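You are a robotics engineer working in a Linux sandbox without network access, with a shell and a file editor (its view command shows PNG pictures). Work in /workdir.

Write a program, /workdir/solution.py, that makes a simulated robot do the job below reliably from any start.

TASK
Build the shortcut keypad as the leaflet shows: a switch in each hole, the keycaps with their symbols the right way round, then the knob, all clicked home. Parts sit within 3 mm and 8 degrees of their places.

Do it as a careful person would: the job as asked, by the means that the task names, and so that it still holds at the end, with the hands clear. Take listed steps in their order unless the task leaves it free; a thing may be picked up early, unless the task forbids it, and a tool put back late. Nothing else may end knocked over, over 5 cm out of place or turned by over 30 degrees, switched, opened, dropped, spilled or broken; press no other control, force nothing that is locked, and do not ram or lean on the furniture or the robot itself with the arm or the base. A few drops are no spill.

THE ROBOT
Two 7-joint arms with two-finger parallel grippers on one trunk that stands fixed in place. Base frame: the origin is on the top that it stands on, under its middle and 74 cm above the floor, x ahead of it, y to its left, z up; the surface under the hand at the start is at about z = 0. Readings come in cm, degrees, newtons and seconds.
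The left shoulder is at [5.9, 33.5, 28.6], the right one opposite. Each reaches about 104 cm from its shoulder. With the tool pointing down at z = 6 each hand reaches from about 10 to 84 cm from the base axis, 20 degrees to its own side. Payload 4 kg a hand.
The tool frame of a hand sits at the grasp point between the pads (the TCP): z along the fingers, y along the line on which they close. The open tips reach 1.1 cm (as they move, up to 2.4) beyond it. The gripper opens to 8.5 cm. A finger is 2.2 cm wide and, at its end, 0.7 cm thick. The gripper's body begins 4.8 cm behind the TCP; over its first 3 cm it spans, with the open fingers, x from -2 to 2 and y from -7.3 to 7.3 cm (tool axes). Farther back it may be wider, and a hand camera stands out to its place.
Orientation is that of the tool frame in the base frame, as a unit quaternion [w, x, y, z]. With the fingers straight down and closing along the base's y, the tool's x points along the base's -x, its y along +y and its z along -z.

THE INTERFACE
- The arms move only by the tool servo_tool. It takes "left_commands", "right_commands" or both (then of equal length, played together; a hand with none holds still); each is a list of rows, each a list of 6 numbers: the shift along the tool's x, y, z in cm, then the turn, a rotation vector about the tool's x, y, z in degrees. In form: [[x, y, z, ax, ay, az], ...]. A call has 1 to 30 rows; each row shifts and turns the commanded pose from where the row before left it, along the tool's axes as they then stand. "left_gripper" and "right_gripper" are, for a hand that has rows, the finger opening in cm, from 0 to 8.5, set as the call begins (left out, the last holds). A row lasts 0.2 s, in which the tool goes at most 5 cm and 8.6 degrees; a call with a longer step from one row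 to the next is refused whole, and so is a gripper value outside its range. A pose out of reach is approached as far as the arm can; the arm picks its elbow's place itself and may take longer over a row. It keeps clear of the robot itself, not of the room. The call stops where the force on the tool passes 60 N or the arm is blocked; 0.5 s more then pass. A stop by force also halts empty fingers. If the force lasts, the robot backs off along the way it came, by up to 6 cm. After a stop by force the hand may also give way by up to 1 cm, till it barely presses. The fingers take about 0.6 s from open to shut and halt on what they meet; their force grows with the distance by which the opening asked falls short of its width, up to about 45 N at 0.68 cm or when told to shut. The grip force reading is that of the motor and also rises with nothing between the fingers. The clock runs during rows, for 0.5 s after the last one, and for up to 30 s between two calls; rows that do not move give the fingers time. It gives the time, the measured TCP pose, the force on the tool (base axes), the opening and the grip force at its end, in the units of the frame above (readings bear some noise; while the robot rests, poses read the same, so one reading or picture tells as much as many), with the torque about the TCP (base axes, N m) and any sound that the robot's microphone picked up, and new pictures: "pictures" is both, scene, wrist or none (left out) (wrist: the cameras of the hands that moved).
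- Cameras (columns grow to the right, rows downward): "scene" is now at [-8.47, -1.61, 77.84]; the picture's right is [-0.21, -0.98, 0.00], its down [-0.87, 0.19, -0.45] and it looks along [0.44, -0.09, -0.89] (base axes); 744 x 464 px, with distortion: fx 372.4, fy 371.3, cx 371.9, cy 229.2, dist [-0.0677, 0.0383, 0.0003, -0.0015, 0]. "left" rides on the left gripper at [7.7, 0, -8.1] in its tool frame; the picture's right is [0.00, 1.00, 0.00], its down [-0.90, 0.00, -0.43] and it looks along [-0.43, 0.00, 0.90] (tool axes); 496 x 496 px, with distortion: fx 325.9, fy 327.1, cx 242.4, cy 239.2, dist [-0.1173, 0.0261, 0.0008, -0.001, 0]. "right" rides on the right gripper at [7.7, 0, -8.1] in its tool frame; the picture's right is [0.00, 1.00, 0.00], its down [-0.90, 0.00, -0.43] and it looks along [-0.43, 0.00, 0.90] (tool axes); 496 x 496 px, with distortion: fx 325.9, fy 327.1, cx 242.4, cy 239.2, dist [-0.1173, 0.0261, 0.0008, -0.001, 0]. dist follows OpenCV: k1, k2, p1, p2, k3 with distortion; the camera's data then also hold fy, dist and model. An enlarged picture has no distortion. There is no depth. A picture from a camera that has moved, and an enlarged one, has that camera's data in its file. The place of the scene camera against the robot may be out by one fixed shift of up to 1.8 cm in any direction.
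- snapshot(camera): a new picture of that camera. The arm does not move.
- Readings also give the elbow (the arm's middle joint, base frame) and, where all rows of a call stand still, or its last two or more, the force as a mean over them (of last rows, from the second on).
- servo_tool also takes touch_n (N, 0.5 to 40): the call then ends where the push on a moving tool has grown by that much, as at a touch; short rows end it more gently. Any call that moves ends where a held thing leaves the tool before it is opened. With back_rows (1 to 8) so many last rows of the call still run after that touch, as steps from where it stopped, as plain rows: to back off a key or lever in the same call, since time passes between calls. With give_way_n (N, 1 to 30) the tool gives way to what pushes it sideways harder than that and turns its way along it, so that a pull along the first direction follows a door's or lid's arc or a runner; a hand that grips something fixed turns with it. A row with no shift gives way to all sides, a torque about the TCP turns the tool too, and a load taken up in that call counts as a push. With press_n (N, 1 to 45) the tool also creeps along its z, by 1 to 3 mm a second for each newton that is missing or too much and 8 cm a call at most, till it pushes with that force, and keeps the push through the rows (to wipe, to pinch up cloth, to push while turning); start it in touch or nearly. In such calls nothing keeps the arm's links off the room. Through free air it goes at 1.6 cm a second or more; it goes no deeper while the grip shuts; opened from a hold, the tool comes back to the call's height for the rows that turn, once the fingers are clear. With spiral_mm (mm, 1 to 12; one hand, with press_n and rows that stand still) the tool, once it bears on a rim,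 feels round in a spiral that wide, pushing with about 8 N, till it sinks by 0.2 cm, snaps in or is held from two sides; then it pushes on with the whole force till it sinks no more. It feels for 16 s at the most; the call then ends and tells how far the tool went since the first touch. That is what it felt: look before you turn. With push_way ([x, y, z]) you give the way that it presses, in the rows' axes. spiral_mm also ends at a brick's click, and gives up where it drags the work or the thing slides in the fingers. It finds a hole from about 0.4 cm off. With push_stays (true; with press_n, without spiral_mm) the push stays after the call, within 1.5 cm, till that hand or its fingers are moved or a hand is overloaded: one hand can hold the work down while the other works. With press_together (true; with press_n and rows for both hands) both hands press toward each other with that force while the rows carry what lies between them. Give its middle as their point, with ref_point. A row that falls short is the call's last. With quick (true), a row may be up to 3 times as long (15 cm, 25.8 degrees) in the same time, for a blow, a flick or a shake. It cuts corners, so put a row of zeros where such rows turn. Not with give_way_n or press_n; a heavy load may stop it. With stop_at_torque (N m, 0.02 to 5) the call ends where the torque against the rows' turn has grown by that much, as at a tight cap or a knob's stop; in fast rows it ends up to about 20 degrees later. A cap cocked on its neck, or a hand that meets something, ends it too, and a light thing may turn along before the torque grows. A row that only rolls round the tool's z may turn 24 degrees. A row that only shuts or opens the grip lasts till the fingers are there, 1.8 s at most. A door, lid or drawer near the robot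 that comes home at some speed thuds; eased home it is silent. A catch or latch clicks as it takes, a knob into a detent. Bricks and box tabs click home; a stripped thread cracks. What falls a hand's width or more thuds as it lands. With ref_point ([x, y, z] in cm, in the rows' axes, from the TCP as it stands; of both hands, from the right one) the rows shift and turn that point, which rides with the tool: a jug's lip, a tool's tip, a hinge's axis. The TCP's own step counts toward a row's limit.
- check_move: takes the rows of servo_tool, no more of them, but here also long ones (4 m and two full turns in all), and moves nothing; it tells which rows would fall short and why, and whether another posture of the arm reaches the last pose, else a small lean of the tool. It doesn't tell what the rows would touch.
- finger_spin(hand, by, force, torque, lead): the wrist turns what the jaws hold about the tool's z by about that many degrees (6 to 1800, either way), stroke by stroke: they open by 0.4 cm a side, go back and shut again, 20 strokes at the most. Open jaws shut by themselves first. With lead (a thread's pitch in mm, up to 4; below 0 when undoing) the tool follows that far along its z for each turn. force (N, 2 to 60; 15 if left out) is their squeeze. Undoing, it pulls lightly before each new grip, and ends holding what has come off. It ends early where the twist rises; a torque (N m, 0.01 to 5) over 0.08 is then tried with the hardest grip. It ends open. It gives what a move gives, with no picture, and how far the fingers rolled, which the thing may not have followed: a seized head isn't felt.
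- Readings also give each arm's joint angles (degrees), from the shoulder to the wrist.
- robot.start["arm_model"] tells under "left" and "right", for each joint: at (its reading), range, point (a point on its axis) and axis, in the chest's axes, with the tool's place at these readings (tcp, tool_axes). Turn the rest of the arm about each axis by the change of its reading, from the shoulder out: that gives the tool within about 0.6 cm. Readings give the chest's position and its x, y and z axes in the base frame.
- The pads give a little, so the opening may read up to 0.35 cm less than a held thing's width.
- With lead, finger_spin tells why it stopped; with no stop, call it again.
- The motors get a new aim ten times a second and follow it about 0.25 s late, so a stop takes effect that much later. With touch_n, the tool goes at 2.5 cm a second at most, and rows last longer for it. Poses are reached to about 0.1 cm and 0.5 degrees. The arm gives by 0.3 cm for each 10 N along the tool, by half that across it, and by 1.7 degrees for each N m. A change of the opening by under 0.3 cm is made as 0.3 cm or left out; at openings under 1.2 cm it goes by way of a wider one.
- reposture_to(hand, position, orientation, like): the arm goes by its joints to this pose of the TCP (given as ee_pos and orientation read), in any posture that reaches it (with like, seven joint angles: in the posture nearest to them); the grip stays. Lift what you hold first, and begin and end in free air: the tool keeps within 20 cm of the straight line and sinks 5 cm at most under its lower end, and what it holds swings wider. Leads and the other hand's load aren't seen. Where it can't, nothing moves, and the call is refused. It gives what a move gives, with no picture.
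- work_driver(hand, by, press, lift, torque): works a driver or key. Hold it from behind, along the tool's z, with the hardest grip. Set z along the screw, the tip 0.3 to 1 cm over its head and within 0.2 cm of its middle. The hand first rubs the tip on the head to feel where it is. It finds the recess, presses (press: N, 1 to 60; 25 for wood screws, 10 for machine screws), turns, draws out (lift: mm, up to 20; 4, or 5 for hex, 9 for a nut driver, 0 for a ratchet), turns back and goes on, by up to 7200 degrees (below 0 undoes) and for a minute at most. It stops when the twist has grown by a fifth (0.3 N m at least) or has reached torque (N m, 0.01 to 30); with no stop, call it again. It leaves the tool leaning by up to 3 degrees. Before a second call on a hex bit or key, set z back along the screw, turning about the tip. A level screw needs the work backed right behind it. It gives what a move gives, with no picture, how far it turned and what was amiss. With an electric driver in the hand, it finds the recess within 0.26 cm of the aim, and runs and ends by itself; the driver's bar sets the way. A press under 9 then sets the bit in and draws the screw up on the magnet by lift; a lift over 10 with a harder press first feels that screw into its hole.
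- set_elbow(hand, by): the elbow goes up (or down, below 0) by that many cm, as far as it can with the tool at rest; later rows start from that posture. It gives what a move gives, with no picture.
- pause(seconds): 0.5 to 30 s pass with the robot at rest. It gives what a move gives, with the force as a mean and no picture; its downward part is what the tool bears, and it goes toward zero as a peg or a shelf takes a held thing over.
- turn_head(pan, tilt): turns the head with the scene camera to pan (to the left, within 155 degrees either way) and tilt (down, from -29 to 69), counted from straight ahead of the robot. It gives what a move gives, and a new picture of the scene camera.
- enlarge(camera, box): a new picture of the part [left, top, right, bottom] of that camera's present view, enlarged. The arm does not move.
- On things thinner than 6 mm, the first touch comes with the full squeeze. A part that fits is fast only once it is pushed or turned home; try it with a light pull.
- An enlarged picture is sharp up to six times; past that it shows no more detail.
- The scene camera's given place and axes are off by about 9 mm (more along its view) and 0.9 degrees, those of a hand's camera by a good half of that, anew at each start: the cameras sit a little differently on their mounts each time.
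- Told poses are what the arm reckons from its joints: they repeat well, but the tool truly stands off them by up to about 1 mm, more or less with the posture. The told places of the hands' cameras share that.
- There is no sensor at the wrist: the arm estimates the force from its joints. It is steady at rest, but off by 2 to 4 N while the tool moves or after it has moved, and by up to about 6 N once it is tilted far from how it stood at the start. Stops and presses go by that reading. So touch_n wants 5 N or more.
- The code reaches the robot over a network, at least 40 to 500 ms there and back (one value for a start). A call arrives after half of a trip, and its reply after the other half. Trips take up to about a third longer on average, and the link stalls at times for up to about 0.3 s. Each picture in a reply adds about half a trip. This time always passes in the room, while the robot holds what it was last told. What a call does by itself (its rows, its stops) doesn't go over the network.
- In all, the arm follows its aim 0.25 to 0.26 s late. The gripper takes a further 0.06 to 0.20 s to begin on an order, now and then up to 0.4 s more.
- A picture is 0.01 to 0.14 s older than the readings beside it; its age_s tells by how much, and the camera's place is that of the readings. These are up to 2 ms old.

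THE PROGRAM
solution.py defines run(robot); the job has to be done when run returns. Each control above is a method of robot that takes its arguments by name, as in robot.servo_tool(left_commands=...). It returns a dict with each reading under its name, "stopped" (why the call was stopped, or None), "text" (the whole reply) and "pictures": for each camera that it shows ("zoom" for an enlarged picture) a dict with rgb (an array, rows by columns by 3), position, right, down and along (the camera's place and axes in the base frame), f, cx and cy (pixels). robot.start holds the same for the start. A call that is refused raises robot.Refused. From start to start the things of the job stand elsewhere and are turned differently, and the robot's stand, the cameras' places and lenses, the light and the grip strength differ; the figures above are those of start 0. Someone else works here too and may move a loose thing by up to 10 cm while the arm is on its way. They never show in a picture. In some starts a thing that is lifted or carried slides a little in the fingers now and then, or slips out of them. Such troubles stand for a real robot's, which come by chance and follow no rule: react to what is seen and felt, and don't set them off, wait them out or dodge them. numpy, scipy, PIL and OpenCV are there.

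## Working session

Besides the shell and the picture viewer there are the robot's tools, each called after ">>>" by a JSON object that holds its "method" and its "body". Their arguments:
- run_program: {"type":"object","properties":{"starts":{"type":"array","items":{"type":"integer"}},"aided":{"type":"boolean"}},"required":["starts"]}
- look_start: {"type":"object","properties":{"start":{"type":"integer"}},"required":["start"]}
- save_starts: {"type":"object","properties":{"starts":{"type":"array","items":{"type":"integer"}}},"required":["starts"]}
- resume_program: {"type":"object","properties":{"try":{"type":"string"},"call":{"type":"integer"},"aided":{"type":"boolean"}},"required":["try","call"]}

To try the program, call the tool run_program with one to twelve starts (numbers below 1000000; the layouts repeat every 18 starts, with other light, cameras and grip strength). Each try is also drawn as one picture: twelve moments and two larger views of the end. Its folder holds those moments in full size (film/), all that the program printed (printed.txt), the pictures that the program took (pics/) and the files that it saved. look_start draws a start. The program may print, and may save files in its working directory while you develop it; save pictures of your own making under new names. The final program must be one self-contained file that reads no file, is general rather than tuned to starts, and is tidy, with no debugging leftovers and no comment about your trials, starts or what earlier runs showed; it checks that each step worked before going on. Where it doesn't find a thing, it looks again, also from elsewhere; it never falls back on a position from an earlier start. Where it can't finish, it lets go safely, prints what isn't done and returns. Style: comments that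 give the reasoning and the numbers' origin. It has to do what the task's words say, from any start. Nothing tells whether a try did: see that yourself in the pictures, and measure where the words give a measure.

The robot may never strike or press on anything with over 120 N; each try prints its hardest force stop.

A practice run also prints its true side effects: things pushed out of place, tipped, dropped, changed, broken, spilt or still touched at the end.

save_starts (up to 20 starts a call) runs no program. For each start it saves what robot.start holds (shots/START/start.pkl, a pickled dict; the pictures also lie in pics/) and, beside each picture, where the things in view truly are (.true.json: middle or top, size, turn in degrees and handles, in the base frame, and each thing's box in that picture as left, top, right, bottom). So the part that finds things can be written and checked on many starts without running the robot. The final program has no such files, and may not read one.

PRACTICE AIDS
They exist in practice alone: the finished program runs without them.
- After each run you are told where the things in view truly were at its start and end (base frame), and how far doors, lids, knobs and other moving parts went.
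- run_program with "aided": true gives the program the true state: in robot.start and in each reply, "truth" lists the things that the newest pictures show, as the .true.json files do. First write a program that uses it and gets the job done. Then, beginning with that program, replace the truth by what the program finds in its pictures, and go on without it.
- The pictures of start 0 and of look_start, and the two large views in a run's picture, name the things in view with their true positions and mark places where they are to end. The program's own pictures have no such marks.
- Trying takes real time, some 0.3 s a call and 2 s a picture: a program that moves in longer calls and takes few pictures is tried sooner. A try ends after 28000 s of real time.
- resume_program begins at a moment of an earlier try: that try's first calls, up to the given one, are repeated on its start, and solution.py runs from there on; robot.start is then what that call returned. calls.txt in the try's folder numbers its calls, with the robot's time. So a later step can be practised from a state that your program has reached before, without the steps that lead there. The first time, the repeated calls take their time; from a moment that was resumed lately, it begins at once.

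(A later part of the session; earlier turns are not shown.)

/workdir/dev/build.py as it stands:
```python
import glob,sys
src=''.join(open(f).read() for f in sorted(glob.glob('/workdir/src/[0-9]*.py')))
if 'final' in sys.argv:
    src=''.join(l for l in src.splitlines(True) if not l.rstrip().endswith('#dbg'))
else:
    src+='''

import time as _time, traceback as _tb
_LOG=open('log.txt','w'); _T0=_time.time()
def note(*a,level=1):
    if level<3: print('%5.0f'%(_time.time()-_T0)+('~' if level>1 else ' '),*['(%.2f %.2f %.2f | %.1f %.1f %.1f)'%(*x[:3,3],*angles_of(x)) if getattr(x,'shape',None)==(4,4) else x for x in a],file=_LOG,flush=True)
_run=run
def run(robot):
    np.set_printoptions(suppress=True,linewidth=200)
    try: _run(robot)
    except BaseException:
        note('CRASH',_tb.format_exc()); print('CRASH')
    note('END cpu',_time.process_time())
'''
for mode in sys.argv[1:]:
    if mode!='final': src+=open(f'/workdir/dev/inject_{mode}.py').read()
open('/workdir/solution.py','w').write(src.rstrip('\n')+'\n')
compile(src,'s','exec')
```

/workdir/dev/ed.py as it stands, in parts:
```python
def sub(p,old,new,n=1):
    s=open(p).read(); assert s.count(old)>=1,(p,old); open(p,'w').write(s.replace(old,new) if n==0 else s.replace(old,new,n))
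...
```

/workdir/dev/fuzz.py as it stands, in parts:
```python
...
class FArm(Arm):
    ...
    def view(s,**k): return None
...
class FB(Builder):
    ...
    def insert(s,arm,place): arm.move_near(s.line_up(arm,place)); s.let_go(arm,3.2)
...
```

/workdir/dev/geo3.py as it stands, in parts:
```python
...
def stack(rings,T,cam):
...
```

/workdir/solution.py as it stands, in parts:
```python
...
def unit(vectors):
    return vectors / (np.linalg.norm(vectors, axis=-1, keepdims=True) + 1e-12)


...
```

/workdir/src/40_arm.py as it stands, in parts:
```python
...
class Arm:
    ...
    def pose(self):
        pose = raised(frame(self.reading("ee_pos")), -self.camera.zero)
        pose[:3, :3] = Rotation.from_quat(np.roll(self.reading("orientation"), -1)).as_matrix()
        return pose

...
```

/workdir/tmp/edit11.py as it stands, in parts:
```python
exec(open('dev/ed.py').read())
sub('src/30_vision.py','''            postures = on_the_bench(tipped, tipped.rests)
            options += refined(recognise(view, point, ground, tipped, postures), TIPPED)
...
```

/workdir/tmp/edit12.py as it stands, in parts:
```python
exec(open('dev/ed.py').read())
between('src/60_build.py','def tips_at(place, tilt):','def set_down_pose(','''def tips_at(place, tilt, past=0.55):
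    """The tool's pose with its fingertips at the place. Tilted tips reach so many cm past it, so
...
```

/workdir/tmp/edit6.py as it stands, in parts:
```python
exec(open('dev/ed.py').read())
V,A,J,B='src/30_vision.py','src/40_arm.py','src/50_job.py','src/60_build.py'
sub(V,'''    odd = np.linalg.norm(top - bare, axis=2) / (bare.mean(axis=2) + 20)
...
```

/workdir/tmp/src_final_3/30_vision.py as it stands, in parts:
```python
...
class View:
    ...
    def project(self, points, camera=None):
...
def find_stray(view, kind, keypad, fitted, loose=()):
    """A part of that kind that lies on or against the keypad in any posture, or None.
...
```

>>> {"method": "run_program", "body": {"starts": [36,44,65,41,46,33], "aided": true}}

```text
start 36: the program ran to its end; ended at 1278 s after 909 calls; force stops 0; side effects: none; picture: runs/041_start36/film.png
truly, at the start (base frame, cm): shortcut keypad middle [23.8, 0.8, 1.5], turned 93.0 degrees; key mechanism middle [24.6, 13.2, 0.8], turned -131.0 degrees; key mechanism middle [41.3, 22.2, 0.8], turned -110.0 degrees; key mechanism middle [36.6, 8.7, 0.8], turned -99.0 degrees; key mechanism middle [30.4, 18.4, 0.8], turned 95.0 degrees; key mechanism middle [7.3, 14.6, 0.8], turned 55.0 degrees; key mechanism middle [24.6, 22.3, 0.8], turned 50.0 degrees; key mechanism middle [11.2, 15.0, 0.8], turned -124.0 degrees; key mechanism middle [39.6, 14.4, 0.8], turned -4.0 degrees; key mechanism middle [27.9, 35.8, 0.8], turned -140.0 degrees; red keycap middle [36.6, -21.2, 0.6], turned -140.0 degrees; green keycap middle [23.4, -24.2, 0.6], turned 91.0 degrees; yellow keycap middle [33.1, -10.2, 0.6], turned 1.0 degrees; black keycap middle [32.5, -0.5, 0.6], turned -78.0 degrees; blue keycap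 middle [37.0, 0.6, 0.6], turned -71.0 degrees; white keycap middle [48.2, -19.1, 0.6], turned 148.0 degrees
truly, at the end (base frame, cm): shortcut keypad middle [14.1, 0.3, 1.5], turned 93.0 degrees; key mechanism middle [12.2, 5.0, 1.9], turned -87.0 degrees; key mechanism middle [12.3, 2.6, 1.9], turned -87.0 degrees; key mechanism middle [15.7, 2.8, 1.9], turned -87.0 degrees; key mechanism middle [16.1, -4.4, 1.9], turned -87.0 degrees; key mechanism middle [12.7, -4.6, 1.9], turned 3.0 degrees; red keycap middle [12.7, -4.6, 2.9], turned -177.0 degrees; green keycap middle [12.6, -2.2, 2.9], turned 93.0 degrees; yellow keycap middle [12.4, 0.2, 2.9], turned -87.0 degrees; black keycap middle [12.3, 2.6, 2.9], turned -87.0 degrees; blue keycap middle [12.2, 5.0, 2.9], turned 93.0 degrees; white keycap middle [16.1, -4.4, 2.9], turned 93.0 degrees; orange keycap middle [16.0, -2.0, 2.9], turned 3.0 degrees; purple keycap middle [15.8, 0.4, 2.9], turned -177.0 degrees; teal keycap middle [15.7, 2.8, 2.9], turned 93.0 degrees; volume knob middle [15.6, 5.7, 2.8], turned -112.0 degrees
shoved True
The switch needs another go: the fingers did not get the switch.
The switch needs another go: the part has slipped out of the right hand.
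The teal keycap needs another go: the part has slipped out of the left hand.

start 44: the program ran to its end; ended at 1323 s after 1286 calls; force stops 0; side effects: none; picture: runs/041_start44/film.png
truly, at the start (base frame, cm): shortcut keypad middle [18.4, -5.8, 1.5], turned 73.0 degrees; key mechanism middle [13.9, 13.1, 0.8], turned 97.0 degrees; key mechanism middle [32.1, 7.1, 0.8], turned -85.0 degrees; key mechanism middle [23.5, 10.2, 0.8], turned -80.0 degrees; key mechanism middle [36.8, 21.5, 0.8], turned 104.0 degrees; key mechanism middle [21.9, 18.3, 0.8], turned 52.0 degrees; key mechanism middle [22.3, 23.0, 0.8], turned 108.0 degrees; key mechanism middle [40.7, 4.9, 0.8], turned 84.0 degrees; key mechanism middle [9.4, 6.6, 0.8], turned -95.0 degrees; key mechanism middle [32.6, 12.0, 0.8], turned -151.0 degrees; red keycap middle [28.3, -36.4, 0.6], turned -169.0 degrees; green keycap middle [11.9, -28.7, 0.6], turned -82.0 degrees; yellow keycap middle [37.0, -25.1, 0.6], turned -156.0 degrees; black keycap middle [31.4, -10.1, 0.6], turned -102.0 degrees; blue keycap middle [21.4, -22.4, 0.6], turned -133.0 degrees; white keycap middle [28.6, -42.3, 0.6], turned -73.0 degrees
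truly, at the end (base frame, cm): shortcut keypad middle [14.4, 2.3, 1.5], turned 71.0 degrees; key mechanism middle [16.1, 1.8, 1.9], turned 71.0 degrees; key mechanism middle [12.1, 0.6, 1.9], turned -109.0 degrees; key mechanism middle [12.8, 2.9, 1.9], turned -109.0 degrees; key mechanism middle [11.3, -1.7, 1.9], turned 71.0 degrees; key mechanism middle [14.5, -2.8, 1.9], turned 71.0 degrees; key mechanism middle [15.3, -0.5, 1.9], turned 71.0 degrees; key mechanism middle [14.4, 7.4, 1.9], turned 71.0 degrees; key mechanism middle [16.8, 4.0, 1.9], turned -19.0 degrees; key mechanism middle [13.6, 5.1, 1.9], turned -109.0 degrees; red keycap middle [11.3, -1.7, 2.9], turned 161.0 degrees; green keycap middle [12.1, 0.6, 2.9], turned 71.0 degrees; yellow keycap middle [12.8, 2.9, 2.9], turned -109.0 degrees; black keycap middle [13.6, 5.1, 2.9], turned -109.0 degrees; blue keycap middle [14.4, 7.4, 2.9], turned 71.0 degrees; white keycap middle [14.5, -2.8, 2.9], turned -109.0 degrees
shoved True

start 65: the program ran to its end; ended at 1468 s after 1122 calls; force stops 0; side effects: none; picture: runs/041_start65/film.png
truly, at the start (base frame, cm): shortcut keypad middle [20.1, 0.2, 1.5], turned 178.0 degrees; key mechanism middle [15.2, -18.5, 0.8], turned -106.0 degrees; key mechanism middle [3.6, 25.4, 0.8], turned -87.0 degrees; key mechanism middle [29.0, 8.2, 0.8], turned -104.0 degrees; key mechanism middle [26.7, 18.5, 0.8], turned -6.0 degrees; key mechanism middle [21.9, 18.0, 0.8], turned -42.0 degrees; key mechanism middle [14.8, 24.1, 0.8], turned -24.0 degrees; key mechanism middle [42.1, 23.1, 0.8], turned -102.0 degrees; key mechanism middle [38.2, 16.5, 0.8], turned 175.0 degrees; key mechanism middle [28.3, 13.8, 0.8],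 turned 77.0 degrees; red keycap middle [15.6, -27.5, 0.6], turned -89.0 degrees; green keycap middle [21.9, -23.7, 0.6], turned -7.0 degrees; yellow keycap middle [42.5, -17.7, 0.6], turned -49.0 degrees; black keycap middle [23.9, -9.6, 0.6], turned -82.0 degrees; blue keycap middle [32.2, -11.9, 0.6], turned 15.0 degrees; white keycap middle [45.1, -23.8, 0.6], turned 120.0 degrees
truly, at the end (base frame, cm): shortcut keypad middle [14.1, -7.9, 1.5], turned -180.0 degrees; key mechanism middle [11.7, -6.2, 1.9], turned -90.0 degrees; key mechanism middle [9.3, -9.6, 1.9], turned 0.0 degrees; key mechanism middle [16.5, -6.2, 1.9], turned 0.0 degrees; key mechanism middle [14.1, -6.2, 1.9], turned 0.0 degrees; key mechanism middle [18.9, -6.1, 1.9], turned -180.0 degrees; key mechanism middle [18.9, -9.5, 1.9], turned -180.0 degrees; red keycap middle [18.9, -9.5, 2.9], turned -90.0 degrees; green keycap middle [16.5, -9.6, 2.9], turned -180.0 degrees; yellow keycap middle [14.1, -9.6, 2.9], turned 0.0 degrees; black keycap middle [11.7, -9.6, 2.9], turned -90.0 degrees; blue keycap middle [9.3, -9.6, 2.9], turned 180.0 degrees; white keycap middle [18.9, -6.1, 2.9], turned -180.0 degrees; orange keycap middle [16.5, -6.2, 2.9], turned 0.0 degrees; purple keycap middle [14.1, -6.2, 2.9], turned 90.0 degrees; teal keycap middle [11.7, -6.2, 2.9], turned 180.0 degrees
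shoved True

start 41: the program ran to its end; ended at 1153 s after 768 calls; force stops 0; side effects: none; picture: runs/041_start41/film.png
truly, at the start (base frame, cm): shortcut keypad middle [41.5, -1.3, 1.5], turned 15.0 degrees; key mechanism middle [27.5, -16.3, 0.8], turned -114.0 degrees; key mechanism middle [21.1, -1.7, 0.8], turned 11.0 degrees; key mechanism middle [39.3, 15.4, 0.8], turned -151.0 degrees; key mechanism middle [26.6, -1.3, 0.8], turned 130.0 degrees; key mechanism middle [43.0, -11.4, 0.8], turned 39.0 degrees; key mechanism middle [23.5, 9.5, 0.8], turned -100.0 degrees; key mechanism middle [39.6, 10.0, 0.8], turned -5.0 degrees; key mechanism middle [24.1, -12.0, 0.8], turned -23.0 degrees; key mechanism middle [48.4, -15.0, 0.8], turned 69.0 degrees; red keycap middle [68.1, -7.6, 0.6], turned -77.0 degrees; green keycap middle [72.3, -3.0, 0.6], turned 30.0 degrees; yellow keycap middle [62.2, 5.5, 0.6], turned 179.0 degrees; black keycap middle [44.5, -17.9, 0.6], turned 111.0 degrees; blue keycap middle [56.7, -13.5, 0.6], turned 18.0 degrees; white keycap middle [78.2, -5.7, 0.6], turned 76.0 degrees
truly, at the end (base frame, cm): shortcut keypad middle [41.1, 0.5, 1.5], turned 15.0 degrees; key mechanism middle [41.5, -1.1, 1.9], turned -75.0 degrees; key mechanism middle [38.4, 1.6, 1.9], turned 15.0 degrees; key mechanism middle [43.9, -0.5, 1.9], turned -75.0 degrees; key mechanism middle [40.7, 2.2, 1.9], turned 105.0 degrees; key mechanism middle [43.0, 2.8, 1.9], turned 15.0 degrees; key mechanism middle [45.3, 3.4, 1.9], turned -75.0 degrees; key mechanism middle [39.2, -1.7, 1.9], turned 15.0 degrees; key mechanism middle [36.9, -2.3, 1.9], turned 105.0 degrees; red keycap middle [36.0, 0.9, 2.9], turned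 -75.0 degrees; green keycap middle [38.4, 1.6, 2.9], turned 15.0 degrees; yellow keycap middle [40.7, 2.2, 2.9], turned -165.0 degrees; black keycap middle [43.0, 2.8, 2.9], turned 105.0 degrees; blue keycap middle [45.3, 3.4, 2.9], turned 15.0 degrees; white keycap middle [36.9, -2.3, 2.9], turned 15.0 degrees; orange keycap middle [39.2, -1.7, 2.9], turned -165.0 degrees
shoved True

start 46: the program ran to its end; ended at 1402 s after 855 calls; force stops 0; side effects: none; picture: runs/041_start46/film.png
truly, at the start (base frame, cm): shortcut keypad middle [47.5, -12.5, 1.5], turned 75.0 degrees; key mechanism middle [56.5, -17.2, 0.8], turned -67.0 degrees; key mechanism middle [56.3, -2.3, 0.8], turned 38.0 degrees; key mechanism middle [26.4, -6.2, 0.8], turned -122.0 degrees; key mechanism middle [42.2, 1.2, 0.8], turned 2.0 degrees; key mechanism middle [37.3, -19.5, 0.8], turned 42.0 degrees; key mechanism middle [44.2, 9.8, 0.8], turned 87.0 degrees; key mechanism middle [34.9, 1.8, 0.8], turned 72.0 degrees; key mechanism middle [23.8, -18.2, 0.8], turned -148.0 degrees; key mechanism middle [31.0, 5.3, 0.8], turned -65.0 degrees; red keycap middle [65.0, -11.3, 0.6], turned 31.0 degrees; green keycap middle [65.1, -15.4, 0.6], turned -135.0 degrees; yellow keycap middle [64.1, 8.8, 0.6], turned -81.0 degrees; black keycap middle [61.1, 4.6, 0.6], turned 142.0 degrees; blue keycap middle [61.7, -6.9, 0.6], turned -3.0 degrees; white keycap middle [71.8, 1.8, 0.6], turned -85.0 degrees
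truly, at the end (base frame, cm): shortcut keypad middle [50.0, -2.9, 1.5], turned 75.0 degrees; key mechanism middle [49.6, 2.2, 1.9], turned -105.0 degrees; key mechanism middle [52.3, -1.0, 1.9], turned 75.0 degrees; key mechanism middle [49.0, -0.2, 1.9], turned -105.0 degrees; key mechanism middle [47.2, -7.1, 1.9], turned 75.0 degrees; key mechanism middle [51.1, -5.7, 1.9], turned 75.0 degrees; key mechanism middle [47.8, -4.8, 1.9], turned 75.0 degrees; key mechanism middle [51.7, -3.4, 1.9], turned -105.0 degrees; key mechanism middle [50.4, -8.0, 1.9], turned -15.0 degrees; red keycap middle [47.2, -7.1, 2.9], turned -15.0 degrees; green keycap middle [47.8, -4.8, 2.9], turned 75.0 degrees; yellow keycap middle [48.4, -2.5, 2.9], turned -105.0 degrees; black keycap middle [49.0, -0.2, 2.9], turned 165.0 degrees; blue keycap middle [49.6, 2.2, 2.9], turned 75.0 degrees; white keycap middle [50.4, -8.0, 2.9], turned -105.0 degrees; orange keycap middle [51.1, -5.7, 2.9], turned 75.0 degrees
shoved True

start 33: the program ran to its end; ended at 1031 s after 807 calls; force stops 0; side effects: none; picture: runs/041_start33/film.png
truly, at the start (base frame, cm): shortcut keypad middle [50.0, -5.0, 1.5], turned 77.0 degrees; key mechanism middle [19.2, 1.6, 0.8], turned 81.0 degrees; key mechanism middle [26.2, -26.3, 0.8], turned -4.0 degrees; key mechanism middle [32.9, -2.9, 0.8], turned -31.0 degrees; key mechanism middle [41.8, 6.1, 0.8], turned -102.0 degrees; key mechanism middle [19.3, 5.8, 0.8], turned 104.0 degrees; key mechanism middle [30.8, 3.4, 0.8], turned -103.0 degrees; key mechanism middle [40.9, -18.8, 0.8], turned -124.0 degrees; key mechanism middle [22.7, -8.0, 0.8], turned 40.0 degrees; key mechanism middle [41.2, 16.8, 0.8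], turned -173.0 degrees; red keycap middle [78.8, 3.0, 0.6], turned 77.0 degrees; green keycap middle [68.2, -18.9, 0.6], turned -39.0 degrees; yellow keycap middle [51.0, 14.0, 0.6], turned -172.0 degrees; black keycap middle [53.3, -18.0, 0.6], turned -20.0 degrees; blue keycap middle [61.9, -4.8, 0.6], turned -26.0 degrees; white keycap middle [66.3, 7.5, 0.6], turned -70.0 degrees
truly, at the end (base frame, cm): shortcut keypad middle [52.4, 4.8, 1.5], turned 76.0 degrees; key mechanism middle [51.9, 9.9, 1.9], turned 76.0 degrees; key mechanism middle [54.6, 6.7, 1.9], turned -14.0 degrees; key mechanism middle [50.1, 2.9, 1.9], turned -104.0 degrees; key mechanism middle [52.8, -0.2, 1.9], turned 76.0 degrees; key mechanism middle [49.5, 0.6, 1.9], turned -104.0 degrees; key mechanism middle [53.4, 2.1, 1.9], turned 76.0 degrees; key mechanism middle [54.0, 4.4, 1.9], turned -104.0 degrees; red keycap middle [49.5, 0.6, 2.9], turned 76.0 degrees; green keycap middle [50.1, 2.9, 2.9], turned 76.0 degrees; yellow keycap middle [50.7, 5.3, 2.9], turned -104.0 degrees; black keycap middle [51.3, 7.6, 2.9], turned -14.0 degrees; blue keycap middle [51.9, 9.9, 2.9], turned 76.0 degrees; white keycap middle [52.8, -0.2, 2.9], turned -104.0 degrees; orange keycap middle [53.4, 2.1, 2.9], turned 76.0 degrees; purple keycap middle [54.0, 4.4, 2.9], turned 166.0 degrees
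shoved True
The yellow keycap needs another go: the fingers met something on the way down.
```

```bash
cd /workdir && python dev/build.py final && awk 'length>100{print FNR": "$0}' solution.py
```

```text
478:     trial = (pixels + (view.project(places) - view.project(pose[:3, 3]))[:, None]).astype(np.float32)
820:         line = np.stack([padded[y:y + top.shape[0], x:x + top.shape[1]] for x, y in starts], axis=-1)
1125:             turn[:3, :3] = Rotation.from_rotvec(unit(axis) * angle * share, degrees=True).as_matrix()
1542:     """One carry: home to the keypad, or to a free spot from where the part can be gripped better."""
1686:         """Plans that put the part down elsewhere, for ways to take it: (grip, tilt, cost, pinch)."""
2021:             stray = None if in_place else find_stray(view, kind, self.keypad, self.fitted, self.loose)
```

```bash
cd /workdir && python - <<'EOF'
import sys; sys.path.insert(0,'dev')
from ed import *
v='src/30_vision.py'; a='src/40_arm.py'; b='src/60_build.py'
sub(v,'''    trial = (pixels + (view.project(places) - view.project(pose[:3, 3]))[:, None]).astype(np.float32)
''','''    shifts = view.project(places) - view.project(pose[:3, 3])
    trial = (pixels + shifts[:, None]).astype(np.float32)
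''')
sub(v,'''        line = np.stack([padded[y:y + top.shape[0], x:x + top.shape[1]] for x, y in starts], axis=-1)
''','''        line = np.stack([padded[y:y + top.shape[0], x:x + top.shape[1]] for x, y in starts], -1)
''')
sub(a,'''            turn[:3, :3] = Rotation.from_rotvec(unit(axis) * angle * share, degrees=True).as_matrix()
''','''            turn[:3, :3] = Rotation.from_rotvec(unit(axis) * np.radians(angle * share)).as_matrix()
''')
sub(b,'"""One carry: home to the keypad, or to a free spot from where the part can be gripped better."""','"""One carry: home to the keypad, or to a free spot where the part can be gripped better."""')
sub(b,'"""Plans that put the part down elsewhere, for ways to take it: (grip, tilt, cost, pinch)."""','"""Plans to put the part down elsewhere, for ways to take it: (grip, tilt, cost, pinch)."""')
sub(b,'''            stray = None if in_place else find_stray(view, kind, self.keypad, self.fitted, self.loose)
''','''            stray = (None if in_place
                     else find_stray(view, kind, self.keypad, self.fitted, self.loose))
''')
EOF
python dev/build.py final && cp solution.py tmp/final_4.py && rm -rf tmp/src_final_4 && cp -r src tmp/src_final_4; awk 'length>100' solution.py | wc -l; grep -cE "note\(|dbg|open\(|truth" solution.py; python dev/fuzz.py tmp/final_4.py "[2]" "[(9.15,-21.8)]"; python -c "s=[90000+181*k for k in (2,12,13,14,15,16,17,8,11,0,9,7)];print(s,[x%18 for x in s])"
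```

```text
0
0
2 [58.6, -11.5] (8, -3) ['l', 'r'] 0 3  {}
[90362, 92172, 92353, 92534, 92715, 92896, 93077, 91448, 91991, 90000, 91629, 91267] [2, 12, 13, 14, 15, 16, 17, 8, 11, 0, 9, 7]
```

>>> {"method": "run_program", "body": {"starts": [90362,92172,92353,92534,92715,92896,93077,91448,91991,90000,91629,91267]}}

```text
start 90362: the program ran to its end; ended at 1180 s after 823 calls; force stops 0; side effects: none; picture: runs/042_start90362/film.png
truly, at the start (base frame, cm): shortcut keypad middle [50.1, -8.1, 1.5], turned 6.0 degrees; key mechanism middle [32.8, -7.4, 0.8], turned 4.0 degrees; key mechanism middle [39.1, -13.8, 0.8], turned 157.0 degrees; key mechanism middle [20.8, -16.3, 0.8], turned -81.0 degrees; key mechanism middle [47.4, 3.9, 0.8], turned 176.0 degrees; key mechanism middle [42.9, 7.3, 0.8], turned -92.0 degrees; key mechanism middle [28.3, -10.8, 0.8], turned -165.0 degrees; key mechanism middle [54.7, 0.8, 0.8], turned -40.0 degrees; key mechanism middle [29.5, -0.7, 0.8], turned -142.0 degrees; key mechanism middle [27.9, -5.3, 0.8], turned 87.0 degrees; red keycap middle [63.3, 3.0, 0.6], turned -59.0 degrees; green keycap middle [76.6, -16.3, 0.6], turned 167.0 degrees; yellow keycap middle [68.5, -0.8, 0.6], turned -17.0 degrees; black keycap middle [50.3, -29.0, 0.6], turned 151.0 degrees; blue keycap middle [61.6, -18.5, 0.6], turned -51.0 degrees; white keycap middle [75.3, -9.1, 0.6], turned -63.0 degrees
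truly, at the end (base frame, cm): shortcut keypad middle [50.2, -8.1, 1.5], turned 5.0 degrees; key mechanism middle [45.2, -6.8, 1.9], turned 5.0 degrees; key mechanism middle [50.3, -9.7, 1.9], turned -85.0 degrees; key mechanism middle [52.7, -9.5, 1.9], turned 95.0 degrees; key mechanism middle [47.9, -10.0, 1.9], turned -85.0 degrees; key mechanism middle [47.6, -6.6, 1.9], turned -175.0 degrees; key mechanism middle [54.8, -5.9, 1.9], turned -85.0 degrees; key mechanism middle [45.5, -10.2, 1.9], turned -175.0 degrees; red keycap middle [45.2, -6.8, 2.9], turned -85.0 degrees; green keycap middle [47.6, -6.6, 2.9], turned 5.0 degrees; yellow keycap middle [50.0, -6.4, 2.9], turned 5.0 degrees; black keycap middle [52.4, -6.1, 2.9], turned -175.0 degrees; blue keycap middle [54.8, -5.9, 2.9], turned 5.0 degrees; white keycap middle [45.5, -10.2, 2.9], turned 5.0 degrees; orange keycap middle [47.9, -10.0, 2.9], turned -175.0 degrees; purple keycap middle [50.3, -9.7, 2.9], turned -175.0 degrees
The switch needs another go: the switch does not lie as expected.

start 92172: the program ran to its end; ended at 933 s after 775 calls; force stops 0; side effects: none; picture: runs/042_start92172/film.png
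truly, at the start (base frame, cm): shortcut keypad middle [44.1, -6.8, 1.5], turned -87.0 degrees; key mechanism middle [25.6, -15.2, 0.8], turned 150.0 degrees; key mechanism middle [29.4, 1.8, 0.8], turned 46.0 degrees; key mechanism middle [36.1, -25.8, 0.8], turned 5.0 degrees; key mechanism middle [34.3, -8.0, 0.8], turned -154.0 degrees; key mechanism middle [40.7, 11.8, 0.8], turned -34.0 degrees; key mechanism middle [39.0, 7.1, 0.8], turned 168.0 degrees; key mechanism middle [55.8, -12.7, 0.8], turned -61.0 degrees; key mechanism middle [22.7, -9.5, 0.8], turned 84.0 degrees; key mechanism middle [19.3, 9.6, 0.8], turned -153.0 degrees; red keycap middle [66.9, 8.2, 0.6], turned -107.0 degrees; green keycap middle [72.5, -16.4, 0.6], turned -83.0 degrees; yellow keycap middle [52.4, 3.0, 0.6], turned -110.0 degrees; black keycap middle [55.3, -0.9, 0.6], turned 93.0 degrees; blue keycap middle [61.2, -3.0, 0.6], turned 31.0 degrees; white keycap middle [68.9, -9.2, 0.6], turned -82.0 degrees
truly, at the end (base frame, cm): shortcut keypad middle [44.1, -6.8, 1.5], turned -87.0 degrees; key mechanism middle [46.0, -9.1, 1.9], turned 3.0 degrees; key mechanism middle [45.6, -1.9, 1.9], turned 3.0 degrees; key mechanism middle [45.7, -4.3, 1.9], turned -177.0 degrees; key mechanism middle [42.3, -4.5, 1.9], turned -87.0 degrees; key mechanism middle [46.1, -11.5, 1.9], turned -177.0 degrees; key mechanism middle [42.2, -2.1, 1.9], turned 93.0 degrees; key mechanism middle [45.8, -6.7, 1.9], turned -177.0 degrees; red keycap middle [45.6, -1.9, 2.9], turned -87.0 degrees; green keycap middle [45.7, -4.3, 2.9], turned -88.0 degrees; yellow keycap middle [45.8, -6.7, 2.9], turned -87.0 degrees; black keycap middle [46.0, -9.1, 2.9], turned 93.0 degrees; blue keycap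 middle [46.1, -11.5, 2.9], turned -87.0 degrees; white keycap middle [42.2, -2.1, 2.9], turned -87.0 degrees; orange keycap middle [42.3, -4.5, 2.9], turned 93.0 degrees; purple keycap middle [42.4, -6.9, 2.9], turned 3.0 degrees

start 92353: the program ran to its end; ended at 1018 s after 728 calls; force stops 0; side effects: none; picture: runs/042_start92353/film.png
truly, at the start (base frame, cm): shortcut keypad middle [48.2, -16.2, 1.5], turned 84.0 degrees; key mechanism middle [36.9, -1.7, 0.8], turned -177.0 degrees; key mechanism middle [38.2, -7.5, 0.8], turned -70.0 degrees; key mechanism middle [30.5, 4.5, 0.8], turned 128.0 degrees; key mechanism middle [49.0, -1.7, 0.8], turned -56.0 degrees; key mechanism middle [27.9, 11.4, 0.8], turned 12.0 degrees; key mechanism middle [44.3, 1.6, 0.8], turned 5.0 degrees; key mechanism middle [56.8, -17.7, 0.8], turned -120.0 degrees; key mechanism middle [22.7, 9.1, 0.8], turned 74.0 degrees; key mechanism middle [31.3, 11.6, 0.8], turned -170.0 degrees; red keycap middle [70.4, 5.4, 0.6], turned 123.0 degrees; green keycap middle [69.5, -13.5, 0.6], turned 179.0 degrees; yellow keycap middle [55.0, -3.5, 0.6], turned -83.0 degrees; black keycap middle [64.5, -15.1, 0.6], turned -61.0 degrees; blue keycap middle [60.9, -4.0, 0.6], turned -21.0 degrees; white keycap middle [69.5, -1.7, 0.6], turned -159.0 degrees
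truly, at the end (base frame, cm): shortcut keypad middle [48.3, -16.1, 1.5], turned 84.0 degrees; key mechanism middle [46.3, -18.3, 1.9], turned 174.0 degrees; key mechanism middle [46.8, -13.5, 1.9], turned -96.0 degrees; key mechanism middle [49.7, -18.7, 1.9], turned 174.0 degrees; key mechanism middle [49.4, -21.0, 1.9], turned -96.0 degrees; key mechanism middle [46.6, -15.9, 1.9], turned -6.0 degrees; key mechanism middle [46.1, -20.7, 1.9], turned -96.0 degrees; key mechanism middle [47.1, -11.1, 1.9], turned 84.0 degrees; red keycap middle [46.1, -20.7, 2.9], turned 84.0 degrees; green keycap middle [46.3, -18.3, 2.9], turned 84.0 degrees; yellow keycap middle [46.6, -15.9, 2.9], turned -96.0 degrees; black keycap middle [46.8, -13.5, 2.9], turned -96.0 degrees; blue keycap middle [47.1, -11.1, 2.9], turned 84.0 degrees; white keycap middle [49.4, -21.0, 2.9], turned -96.0 degrees; orange keycap middle [49.7, -18.7, 2.9], turned 84.0 degrees; purple keycap middle [49.9, -16.3, 2.9], turned -6.0 degrees

start 92534: the program ran to its end; ended at 1159 s after 773 calls; force stops 0; side effects: none; picture: runs/042_start92534/film.png
truly, at the start (base frame, cm): shortcut keypad middle [45.2, -5.6, 1.5], turned 92.0 degrees; key mechanism middle [36.0, -9.9, 0.8], turned -67.0 degrees; key mechanism middle [15.9, 2.5, 0.8], turned -91.0 degrees; key mechanism middle [13.6, -12.5, 0.8], turned 99.0 degrees; key mechanism middle [38.7, 10.4, 0.8], turned -73.0 degrees; key mechanism middle [37.1, -20.1, 0.8], turned -173.0 degrees; key mechanism middle [25.1, 8.2, 0.8], turned -28.0 degrees; key mechanism middle [55.8, 7.1, 0.8], turned 153.0 degrees; key mechanism middle [29.6, -5.0, 0.8], turned -168.0 degrees; key mechanism middle [39.3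, 4.5, 0.8], turned 153.0 degrees; red keycap middle [75.4, 4.2, 0.6], turned 13.0 degrees; green keycap middle [67.6, -14.0, 0.6], turned -120.0 degrees; yellow keycap middle [69.9, -4.9, 0.6], turned 17.0 degrees; black keycap middle [54.8, -3.7, 0.6], turned 127.0 degrees; blue keycap middle [59.0, 0.6, 0.6], turned 13.0 degrees; white keycap middle [66.5, 4.1, 0.6], turned -172.0 degrees
truly, at the end (base frame, cm): shortcut keypad middle [45.2, -5.7, 1.5], turned 92.0 degrees; key mechanism middle [43.6, -8.1, 1.9], turned -88.0 degrees; key mechanism middle [43.4, -3.3, 1.9], turned -88.0 degrees; key mechanism middle [43.7, -10.5, 1.9], turned -178.0 degrees; key mechanism middle [47.0, -8.0, 1.9], turned -88.0 degrees; key mechanism middle [47.1, -10.4, 1.9], turned 92.0 degrees; key mechanism middle [43.5, -5.7, 1.9], turned -178.0 degrees; key mechanism middle [43.4, -0.9, 1.9], turned 92.0 degrees; red keycap middle [43.7, -10.5, 2.9], turned 2.0 degrees; green keycap middle [43.6, -8.1, 2.9], turned 92.0 degrees; yellow keycap middle [43.5, -5.7, 2.9], turned 92.0 degrees; black keycap middle [43.4, -3.3, 2.9], turned 92.0 degrees; blue keycap middle [43.4, -0.9, 2.9], turned 92.0 degrees; white keycap middle [47.1, -10.4, 2.9], turned -88.0 degrees; orange keycap middle [47.0, -8.0, 2.9], turned 93.0 degrees; purple keycap middle [46.9, -5.6, 2.9], turned 1.0 degrees

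start 92715: the program ran to its end; ended at 1686 s after 984 calls; force stops 0; side effects: none; picture: runs/042_start92715/film.png
truly, at the start (base frame, cm): shortcut keypad middle [50.0, -4.9, 1.5], turned 77.0 degrees; key mechanism middle [19.2, 1.6, 0.8], turned 81.0 degrees; key mechanism middle [26.3, -26.3, 0.8], turned -4.0 degrees; key mechanism middle [32.9, -2.9, 0.8], turned -31.0 degrees; key mechanism middle [41.8, 6.1, 0.8], turned -102.0 degrees; key mechanism middle [19.2, 5.8, 0.8], turned 104.0 degrees; key mechanism middle [30.8, 3.4, 0.8], turned -103.0 degrees; key mechanism middle [41.0, -18.8, 0.8], turned -124.0 degrees; key mechanism middle [22.7, -8.0, 0.8], turned 40.0 degrees; key mechanism middle [41.2, 16.8, 0.8], turned -173.0 degrees; red keycap middle [78.8, 3.0, 0.6], turned 77.0 degrees; green keycap middle [68.2, -18.8, 0.6], turned -39.0 degrees; yellow keycap middle [51.0, 14.1, 0.6], turned -171.0 degrees; black keycap middle [53.3, -17.9, 0.6], turned -20.0 degrees; blue keycap middle [62.0, -4.8, 0.6], turned -26.0 degrees; white keycap middle [66.3, 7.5, 0.6], turned -69.0 degrees
truly, at the end (base frame, cm): shortcut keypad middle [43.1, -3.6, 1.5], turned 73.0 degrees; key mechanism middle [42.9, 1.5, 1.9], turned 73.0 degrees; key mechanism middle [45.4, -1.8, 1.9], turned 163.0 degrees; key mechanism middle [44.0, -6.4, 1.9], turned 73.0 degrees; key mechanism middle [40.0, -7.7, 1.9], turned -107.0 degrees; key mechanism middle [43.3, -8.7, 1.9], turned 73.0 degrees; key mechanism middle [44.7, -4.1, 1.9], turned -107.0 degrees; red keycap middle [40.0, -7.7, 2.9], turned 73.0 degrees; green keycap middle [40.7, -5.4, 2.9], turned 73.0 degrees; yellow keycap middle [41.5, -3.1, 2.9], turned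 -107.0 degrees; black keycap middle [42.2, -0.8, 2.9], turned -17.0 degrees; blue keycap middle [42.9, 1.5, 2.9], turned 73.0 degrees; white keycap middle [43.3, -8.7, 2.9], turned -108.0 degrees; orange keycap middle [44.0, -6.4, 2.9], turned 73.0 degrees; purple keycap middle [44.7, -4.1, 2.9], turned 163.0 degrees; teal keycap middle [45.4, -1.8, 2.9], turned 73.0 degrees
The switch needs another go: the part has slipped out of the left hand.
The blue keycap needs another go: the part has slipped out of the right hand.

start 92896: the program ran to its end; ended at 897 s after 725 calls; force stops 0; side effects: none; picture: runs/042_start92896/film.png
truly, at the start (base frame, cm): shortcut keypad middle [43.4, -10.7, 1.5], turned 58.0 degrees; key mechanism middle [33.2, -9.0, 0.8], turned -30.0 degrees; key mechanism middle [32.5, -22.5, 0.8], turned -62.0 degrees; key mechanism middle [43.4, 1.8, 0.8], turned 46.0 degrees; key mechanism middle [12.1, 6.5, 0.8], turned -135.0 degrees; key mechanism middle [17.1, 7.3, 0.8], turned -146.0 degrees; key mechanism middle [28.1, -12.0, 0.8], turned -68.0 degrees; key mechanism middle [34.4, 6.1, 0.8], turned -1.0 degrees; key mechanism middle [27.7, 10.0, 0.8], turned 101.0 degrees; key mechanism middle [25.3, -4.2, 0.8], turned 164.0 degrees; red keycap middle [68.7, 1.5, 0.6], turned 152.0 degrees; green keycap middle [66.9, -7.0, 0.6], turned 53.0 degrees; yellow keycap middle [62.7, 4.4, 0.6], turned 43.0 degrees; black keycap middle [59.3, -6.9, 0.6], turned -70.0 degrees; blue keycap middle [48.0, 3.6, 0.6], turned 7.0 degrees; white keycap middle [72.6, -1.8, 0.6], turned -106.0 degrees
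truly, at the end (base frame, cm): shortcut keypad middle [43.4, -10.7, 1.5], turned 58.0 degrees; key mechanism middle [39.4, -13.8, 1.9], turned -32.0 degrees; key mechanism middle [42.3, -15.6, 1.9], turned -32.0 degrees; key mechanism middle [40.7, -11.8, 1.9], turned 58.0 degrees; key mechanism middle [46.1, -9.5, 1.9], turned -122.0 degrees; key mechanism middle [43.6, -13.6, 1.9], turned 148.0 degrees; key mechanism middle [44.5, -5.7, 1.9], turned -32.0 degrees; key mechanism middle [43.2, -7.7, 1.9], turned -32.0 degrees; key mechanism middle [44.8, -11.6, 1.9], turned 148.0 degrees; key mechanism middle [42.0, -9.8, 1.9], turned 148.0 degrees; red keycap middle [39.4, -13.8, 2.9], turned 148.0 degrees; green keycap middle [40.7, -11.8, 2.9], turned 58.0 degrees; yellow keycap middle [42.0, -9.8, 2.9], turned 58.0 degrees; black keycap middle [43.2, -7.7, 2.9], turned -32.0 degrees; blue keycap middle [44.5, -5.7, 2.9], turned 58.0 degrees; white keycap middle [42.3, -15.6, 2.9], turned -122.0 degrees

start 93077: the program ran to its end; ended at 1213 s after 905 calls; force stops 0; side effects: none; picture: runs/042_start93077/film.png
truly, at the start (base frame, cm): shortcut keypad middle [46.0, -4.6, 1.5], turned -6.0 degrees; key mechanism middle [23.2, -9.8, 0.8], turned 105.0 degrees; key mechanism middle [57.9, 2.2, 0.8], turned 26.0 degrees; key mechanism middle [26.1, -5.5, 0.8], turned 79.0 degrees; key mechanism middle [31.7, 11.8, 0.8], turned 78.0 degrees; key mechanism middle [44.7, 9.6, 0.8], turned -175.0 degrees; key mechanism middle [15.2, 12.7, 0.8], turned 103.0 degrees; key mechanism middle [31.2, -3.1, 0.8], turned -159.0 degrees; key mechanism middle [46.8, -15.8, 0.8], turned 152.0 degrees; key mechanism middle [14.2, -2.5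, 0.8], turned -170.0 degrees; red keycap middle [72.3, 3.4, 0.6], turned 106.0 degrees; green keycap middle [73.4, -14.3, 0.6], turned 146.0 degrees; yellow keycap middle [73.7, -4.5, 0.6], turned -78.0 degrees; black keycap middle [51.0, 6.6, 0.6], turned -141.0 degrees; blue keycap middle [58.4, -3.1, 0.6], turned 148.0 degrees; white keycap middle [77.7, -3.9, 0.6], turned 0.0 degrees
truly, at the end (base frame, cm): shortcut keypad middle [46.1, -4.6, 1.5], turned -6.0 degrees; key mechanism middle [41.1, -5.8, 1.9], turned 84.0 degrees; key mechanism middle [51.0, -3.4, 1.9], turned -6.0 degrees; key mechanism middle [43.8, -2.6, 1.9], turned 84.0 degrees; key mechanism middle [43.5, -6.0, 1.9], turned 84.0 degrees; key mechanism middle [41.5, -2.4, 1.9], turned 174.0 degrees; key mechanism middle [48.3, -6.5, 1.9], turned 84.0 degrees; key mechanism middle [48.6, -3.1, 1.9], turned 174.0 degrees; key mechanism middle [46.2, -2.9, 1.9], turned 174.0 degrees; key mechanism middle [45.9, -6.3, 1.9], turned 174.0 degrees; red keycap middle [41.5, -2.4, 2.9], turned -96.0 degrees; green keycap middle [43.8, -2.6, 2.9], turned -6.0 degrees; yellow keycap middle [46.2, -2.9, 2.9], turned -6.0 degrees; black keycap middle [48.6, -3.1, 2.9], turned -96.0 degrees; blue keycap middle [51.0, -3.4, 2.9], turned -6.0 degrees; white keycap middle [41.1, -5.8, 2.9], turned -6.0 degrees
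The red keycap needs another go: the part has slipped out of the right hand.
The green keycap needs another go: the fingers did not get the green keycap.

start 91448: the program ran to its end; ended at 1364 s after 1637 calls; force stops 0; side effects: none; picture: runs/042_start91448/film.png
truly, at the start (base frame, cm): shortcut keypad middle [18.4, -5.8, 1.5], turned 73.0 degrees; key mechanism middle [13.9, 13.1, 0.8], turned 97.0 degrees; key mechanism middle [32.1, 7.1, 0.8], turned -85.0 degrees; key mechanism middle [23.5, 10.2, 0.8], turned -80.0 degrees; key mechanism middle [36.8, 21.5, 0.8], turned 104.0 degrees; key mechanism middle [21.9, 18.3, 0.8], turned 52.0 degrees; key mechanism middle [22.3, 23.0, 0.8], turned 108.0 degrees; key mechanism middle [40.7, 4.9, 0.8], turned 84.0 degrees; key mechanism middle [9.4, 6.6, 0.8], turned -95.0 degrees; key mechanism middle [32.6, 12.0, 0.8], turned -151.0 degrees; red keycap middle [28.3, -36.4, 0.6], turned -169.0 degrees; green keycap middle [11.9, -28.7, 0.6], turned -82.0 degrees; yellow keycap middle [37.0, -25.1, 0.6], turned -156.0 degrees; black keycap middle [31.4, -10.1, 0.6], turned -102.0 degrees; blue keycap middle [21.4, -22.4, 0.6], turned -133.0 degrees; white keycap middle [28.6, -42.3, 0.6], turned -73.0 degrees
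truly, at the end (base frame, cm): shortcut keypad middle [18.4, -5.7, 1.5], turned 73.0 degrees; key mechanism middle [20.1, -6.2, 1.9], turned 73.0 degrees; key mechanism middle [16.1, -7.5, 1.9], turned 163.0 degrees; key mechanism middle [16.8, -5.2, 1.9], turned -107.0 degrees; key mechanism middle [15.4, -9.8, 1.9], turned 73.0 degrees; key mechanism middle [18.6, -10.8, 1.9], turned 73.0 degrees; key mechanism middle [19.3, -8.5, 1.9], turned 73.0 degrees; key mechanism middle [18.2, -0.6, 1.9], turned 73.0 degrees; key mechanism middle [20.8, -3.9, 1.9], turned -107.0 degrees; key mechanism middle [17.5, -2.9, 1.9], turned -107.0 degrees; red keycap middle [15.4, -9.8, 2.9], turned 163.0 degrees; green keycap middle [16.1, -7.5, 2.9], turned 73.0 degrees; yellow keycap middle [16.8, -5.2, 2.9], turned -107.0 degrees; black keycap middle [17.5, -2.9, 2.9], turned -107.0 degrees; blue keycap middle [18.2, -0.6, 2.9], turned 73.0 degrees; white keycap middle [18.6, -10.8, 2.9], turned -107.0 degrees
The switch needs another go: the part has slipped out of the left hand.

start 91991: the program ran to its end; ended at 1271 s after 1115 calls; force stops 0; side effects: none; picture: runs/042_start91991/film.png
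truly, at the start (base frame, cm): shortcut keypad middle [20.1, 0.2, 1.5], turned 178.0 degrees; key mechanism middle [15.2, -18.5, 0.8], turned -106.0 degrees; key mechanism middle [3.6, 25.4, 0.8], turned -87.0 degrees; key mechanism middle [29.0, 8.2, 0.8], turned -104.0 degrees; key mechanism middle [26.7, 18.5, 0.8], turned -6.0 degrees; key mechanism middle [21.9, 18.0, 0.8], turned -42.0 degrees; key mechanism middle [14.8, 24.1, 0.8], turned -24.0 degrees; key mechanism middle [42.1, 23.1, 0.8], turned -102.0 degrees; key mechanism middle [38.2, 16.5, 0.8], turned 175.0 degrees; key mechanism middle [28.3, 13.8, 0.8], turned 77.0 degrees; red keycap middle [15.6, -27.5, 0.6], turned -89.0 degrees; green keycap middle [21.9, -23.7, 0.6], turned -7.0 degrees; yellow keycap middle [42.5, -17.7, 0.6], turned -49.0 degrees; black keycap middle [23.9, -9.6, 0.6], turned -82.0 degrees; blue keycap middle [32.2, -11.9, 0.6], turned 15.0 degrees; white keycap middle [45.1, -23.8, 0.6], turned 120.0 degrees
truly, at the end (base frame, cm): shortcut keypad middle [15.5, 5.1, 1.5], turned 179.0 degrees; key mechanism middle [10.7, 3.4, 1.9], turned -91.0 degrees; key mechanism middle [13.1, 6.8, 1.9], turned -91.0 degrees; key mechanism middle [17.9, 3.3, 1.9], turned -91.0 degrees; key mechanism middle [13.1, 3.4, 1.9], turned -1.0 degrees; key mechanism middle [20.3, 3.3, 1.9], turned 179.0 degrees; key mechanism middle [15.5, 3.4, 1.9], turned 89.0 degrees; red keycap middle [20.3, 3.3, 2.9], turned -91.0 degrees; green keycap middle [17.9, 3.3, 2.9], turned 179.0 degrees; yellow keycap middle [15.5, 3.4, 2.9], turned -1.0 degrees; black keycap middle [13.1, 3.4, 2.9], turned -91.0 degrees; blue keycap middle [10.7, 3.4, 2.9], turned 180.0 degrees; white keycap middle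 [20.3, 6.7, 2.9], turned 179.0 degrees; orange keycap middle [17.9, 6.7, 2.9], turned -1.0 degrees; purple keycap middle [15.5, 6.8, 2.9], turned 179.0 degrees; teal keycap middle [13.1, 6.8, 2.9], turned 179.0 degrees

start 90000: the program ran to its end; ended at 1029 s after 738 calls; force stops 0; side effects: none; picture: runs/042_start90000/film.png
truly, at the start (base frame, cm): shortcut keypad middle [23.8, 0.8, 1.5], turned 93.0 degrees; key mechanism middle [24.6, 13.2, 0.8], turned -131.0 degrees; key mechanism middle [41.3, 22.2, 0.8], turned -110.0 degrees; key mechanism middle [36.6, 8.7, 0.8], turned -99.0 degrees; key mechanism middle [30.4, 18.4, 0.8], turned 95.0 degrees; key mechanism middle [7.3, 14.6, 0.8], turned 55.0 degrees; key mechanism middle [24.6, 22.3, 0.8], turned 50.0 degrees; key mechanism middle [11.2, 15.0, 0.8], turned -124.0 degrees; key mechanism middle [39.6, 14.4, 0.8], turned -4.0 degrees; key mechanism middle [27.9, 35.8, 0.8], turned -140.0 degrees; red keycap middle [36.6, -21.2, 0.6], turned -140.0 degrees; green keycap middle [23.4, -24.2, 0.6], turned 91.0 degrees; yellow keycap middle [33.1, -10.2, 0.6], turned 1.0 degrees; black keycap middle [32.5, -0.5, 0.6], turned -78.0 degrees; blue keycap middle [37.0, 0.6, 0.6], turned -71.0 degrees; white keycap middle [48.2, -19.1, 0.6], turned 148.0 degrees
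truly, at the end (base frame, cm): shortcut keypad middle [23.9, 0.8, 1.5], turned 94.0 degrees; key mechanism middle [21.9, 5.5, 1.9], turned -86.0 degrees; key mechanism middle [22.1, 3.1, 1.9], turned -86.0 degrees; key mechanism middle [25.9, -3.9, 1.9], turned 94.0 degrees; key mechanism middle [22.5, -4.1, 1.9], turned 4.0 degrees; key mechanism middle [25.4, 3.3, 1.9], turned -177.0 degrees; red keycap middle [22.5, -4.1, 2.9], turned -176.0 degrees; green keycap middle [22.3, -1.7, 2.9], turned 93.0 degrees; yellow keycap middle [22.2, 0.7, 2.9], turned -87.0 degrees; black keycap middle [22.1, 3.1, 2.9], turned -86.0 degrees; blue keycap middle [21.9, 5.5, 2.9], turned 94.0 degrees; white keycap middle [25.9, -3.9, 2.9], turned 93.0 degrees; orange keycap middle [25.7, -1.5, 2.9], turned 4.0 degrees; purple keycap middle [25.6, 0.9, 2.9], turned -177.0 degrees; teal keycap middle [25.4, 3.3, 2.9], turned 94.0 degrees; volume knob middle [25.3, 6.2, 2.8], turned -110.0 degrees

start 91629: the program ran to its end; ended at 914 s after 724 calls; force stops 0; side effects: none; picture: runs/042_start91629/film.png
truly, at the start (base frame, cm): shortcut keypad middle [21.6, -4.3, 1.5], turned -47.0 degrees; key mechanism middle [35.0, -6.3, 0.8], turned 102.0 degrees; key mechanism middle [42.3, 3.2, 0.8], turned 157.0 degrees; key mechanism middle [36.6, -10.0, 0.8], turned -172.0 degrees; key mechanism middle [21.9, 25.4, 0.8], turned -48.0 degrees; key mechanism middle [36.3, 10.8, 0.8], turned -74.0 degrees; key mechanism middle [8.7, 6.1, 0.8], turned 172.0 degrees; key mechanism middle [33.0, 4.0, 0.8], turned 96.0 degrees; key mechanism middle [38.0, 0.0, 0.8], turned -142.0 degrees; key mechanism middle [23.5, 11.1, 0.8], turned 165.0 degrees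; red keycap middle [17.4, -26.8, 0.6], turned 49.0 degrees; green keycap middle [30.4, -30.5, 0.6], turned 60.0 degrees; yellow keycap middle [41.4, -14.7, 0.6], turned -173.0 degrees; black keycap middle [17.1, -20.4, 0.6], turned -29.0 degrees; blue keycap middle [15.8, -15.5, 0.6], turned -97.0 degrees; white keycap middle [45.4, -28.1, 0.6], turned -37.0 degrees
truly, at the end (base frame, cm): shortcut keypad middle [21.6, -4.3, 1.5], turned -47.0 degrees; key mechanism middle [26.1, -6.6, 1.9], turned -137.0 degrees; key mechanism middle [22.0, -7.2, 1.9], turned 133.0 degrees; red keycap middle [19.5, 0.4, 2.9], turned 43.0 degrees; green keycap middle [21.2, -1.4, 2.9], turned -46.0 degrees; yellow keycap middle [22.8, -3.1, 2.9], turned 133.0 degrees; black keycap middle [24.5, -4.9, 2.9], turned -47.0 degrees; blue keycap middle [26.1, -6.6, 2.9], turned -47.0 degrees; white keycap middle [17.1, -2.0, 2.9], turned -46.0 degrees; orange keycap middle [18.7, -3.7, 2.9], turned 44.0 degrees; purple keycap middle [20.4, -5.4, 2.9], turned -46.0 degrees; teal keycap middle [22.0, -7.2, 2.9], turned -47.0 degrees; volume knob middle [24.0, -9.3, 2.8], turned -34.0 degrees; knurled thumb nut middle [32.5, -47.8, 1.2], turned -90.0 degrees; knurled thumb nut middle [32.5, -53.0, 1.2], turned -90.0 degrees; card fan middle [24.5, -49.5, 0.6], turned -84.0 degrees

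start 91267: the program ran to its end; ended at 1228 s after 766 calls; force stops 0; side effects: none; picture: runs/042_start91267/film.png
truly, at the start (base frame, cm): shortcut keypad middle [34.2, -17.3, 1.5], turned -97.0 degrees; key mechanism middle [47.5, 1.4, 0.8], turned 100.0 degrees; key mechanism middle [22.4, -9.2, 0.8], turned 119.0 degrees; key mechanism middle [36.2, -5.5, 0.8], turned 172.0 degrees; key mechanism middle [27.3, -29.7, 0.8], turned -90.0 degrees; key mechanism middle [15.5, -8.4, 0.8], turned -90.0 degrees; key mechanism middle [22.2, -1.6, 0.8], turned 3.0 degrees; key mechanism middle [7.8, 8.3, 0.8], turned -26.0 degrees; key mechanism middle [34.1, -2.1, 0.8], turned 169.0 degrees; key mechanism middle [26.8, 6.0, 0.8], turned -42.0 degrees; red keycap middle [70.9, -10.7, 0.6], turned 169.0 degrees; green keycap middle [59.1, -24.6, 0.6], turned 179.0 degrees; yellow keycap middle [59.4, -0.4, 0.6], turned 114.0 degrees; black keycap middle [41.4, -4.2, 0.6], turned -40.0 degrees; blue keycap middle [41.9, -8.1, 0.6], turned 3.0 degrees; white keycap middle [61.9, -8.0, 0.6], turned -48.0 degrees
truly, at the end (base frame, cm): shortcut keypad middle [34.1, -17.3, 1.5], turned -97.0 degrees; key mechanism middle [35.5, -19.8, 1.9], turned 83.0 degrees; key mechanism middle [35.3, -22.2, 1.9], turned 83.0 degrees; key mechanism middle [32.5, -17.1, 1.9], turned -97.0 degrees; key mechanism middle [32.7, -14.7, 1.9], turned -97.0 degrees; key mechanism middle [35.8, -17.5, 1.9], turned -7.0 degrees; key mechanism middle [32.2, -19.4, 1.9], turned -7.0 degrees; key mechanism middle [36.1, -15.1, 1.9], turned 173.0 degrees; key mechanism middle [33.0, -12.3, 1.9], turned -7.0 degrees; red keycap middle [36.4, -12.7, 2.9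], turned 173.0 degrees; green keycap middle [36.1, -15.1, 2.9], turned -97.0 degrees; yellow keycap middle [35.8, -17.5, 2.9], turned 83.0 degrees; black keycap middle [35.5, -19.8, 2.9], turned -96.0 degrees; blue keycap middle [35.3, -22.2, 2.9], turned -97.0 degrees; white keycap middle [33.0, -12.3, 2.9], turned -97.0 degrees; orange keycap middle [32.7, -14.7, 2.9], turned 83.0 degrees
The switch needs another go: the fingers did not get the switch.
```

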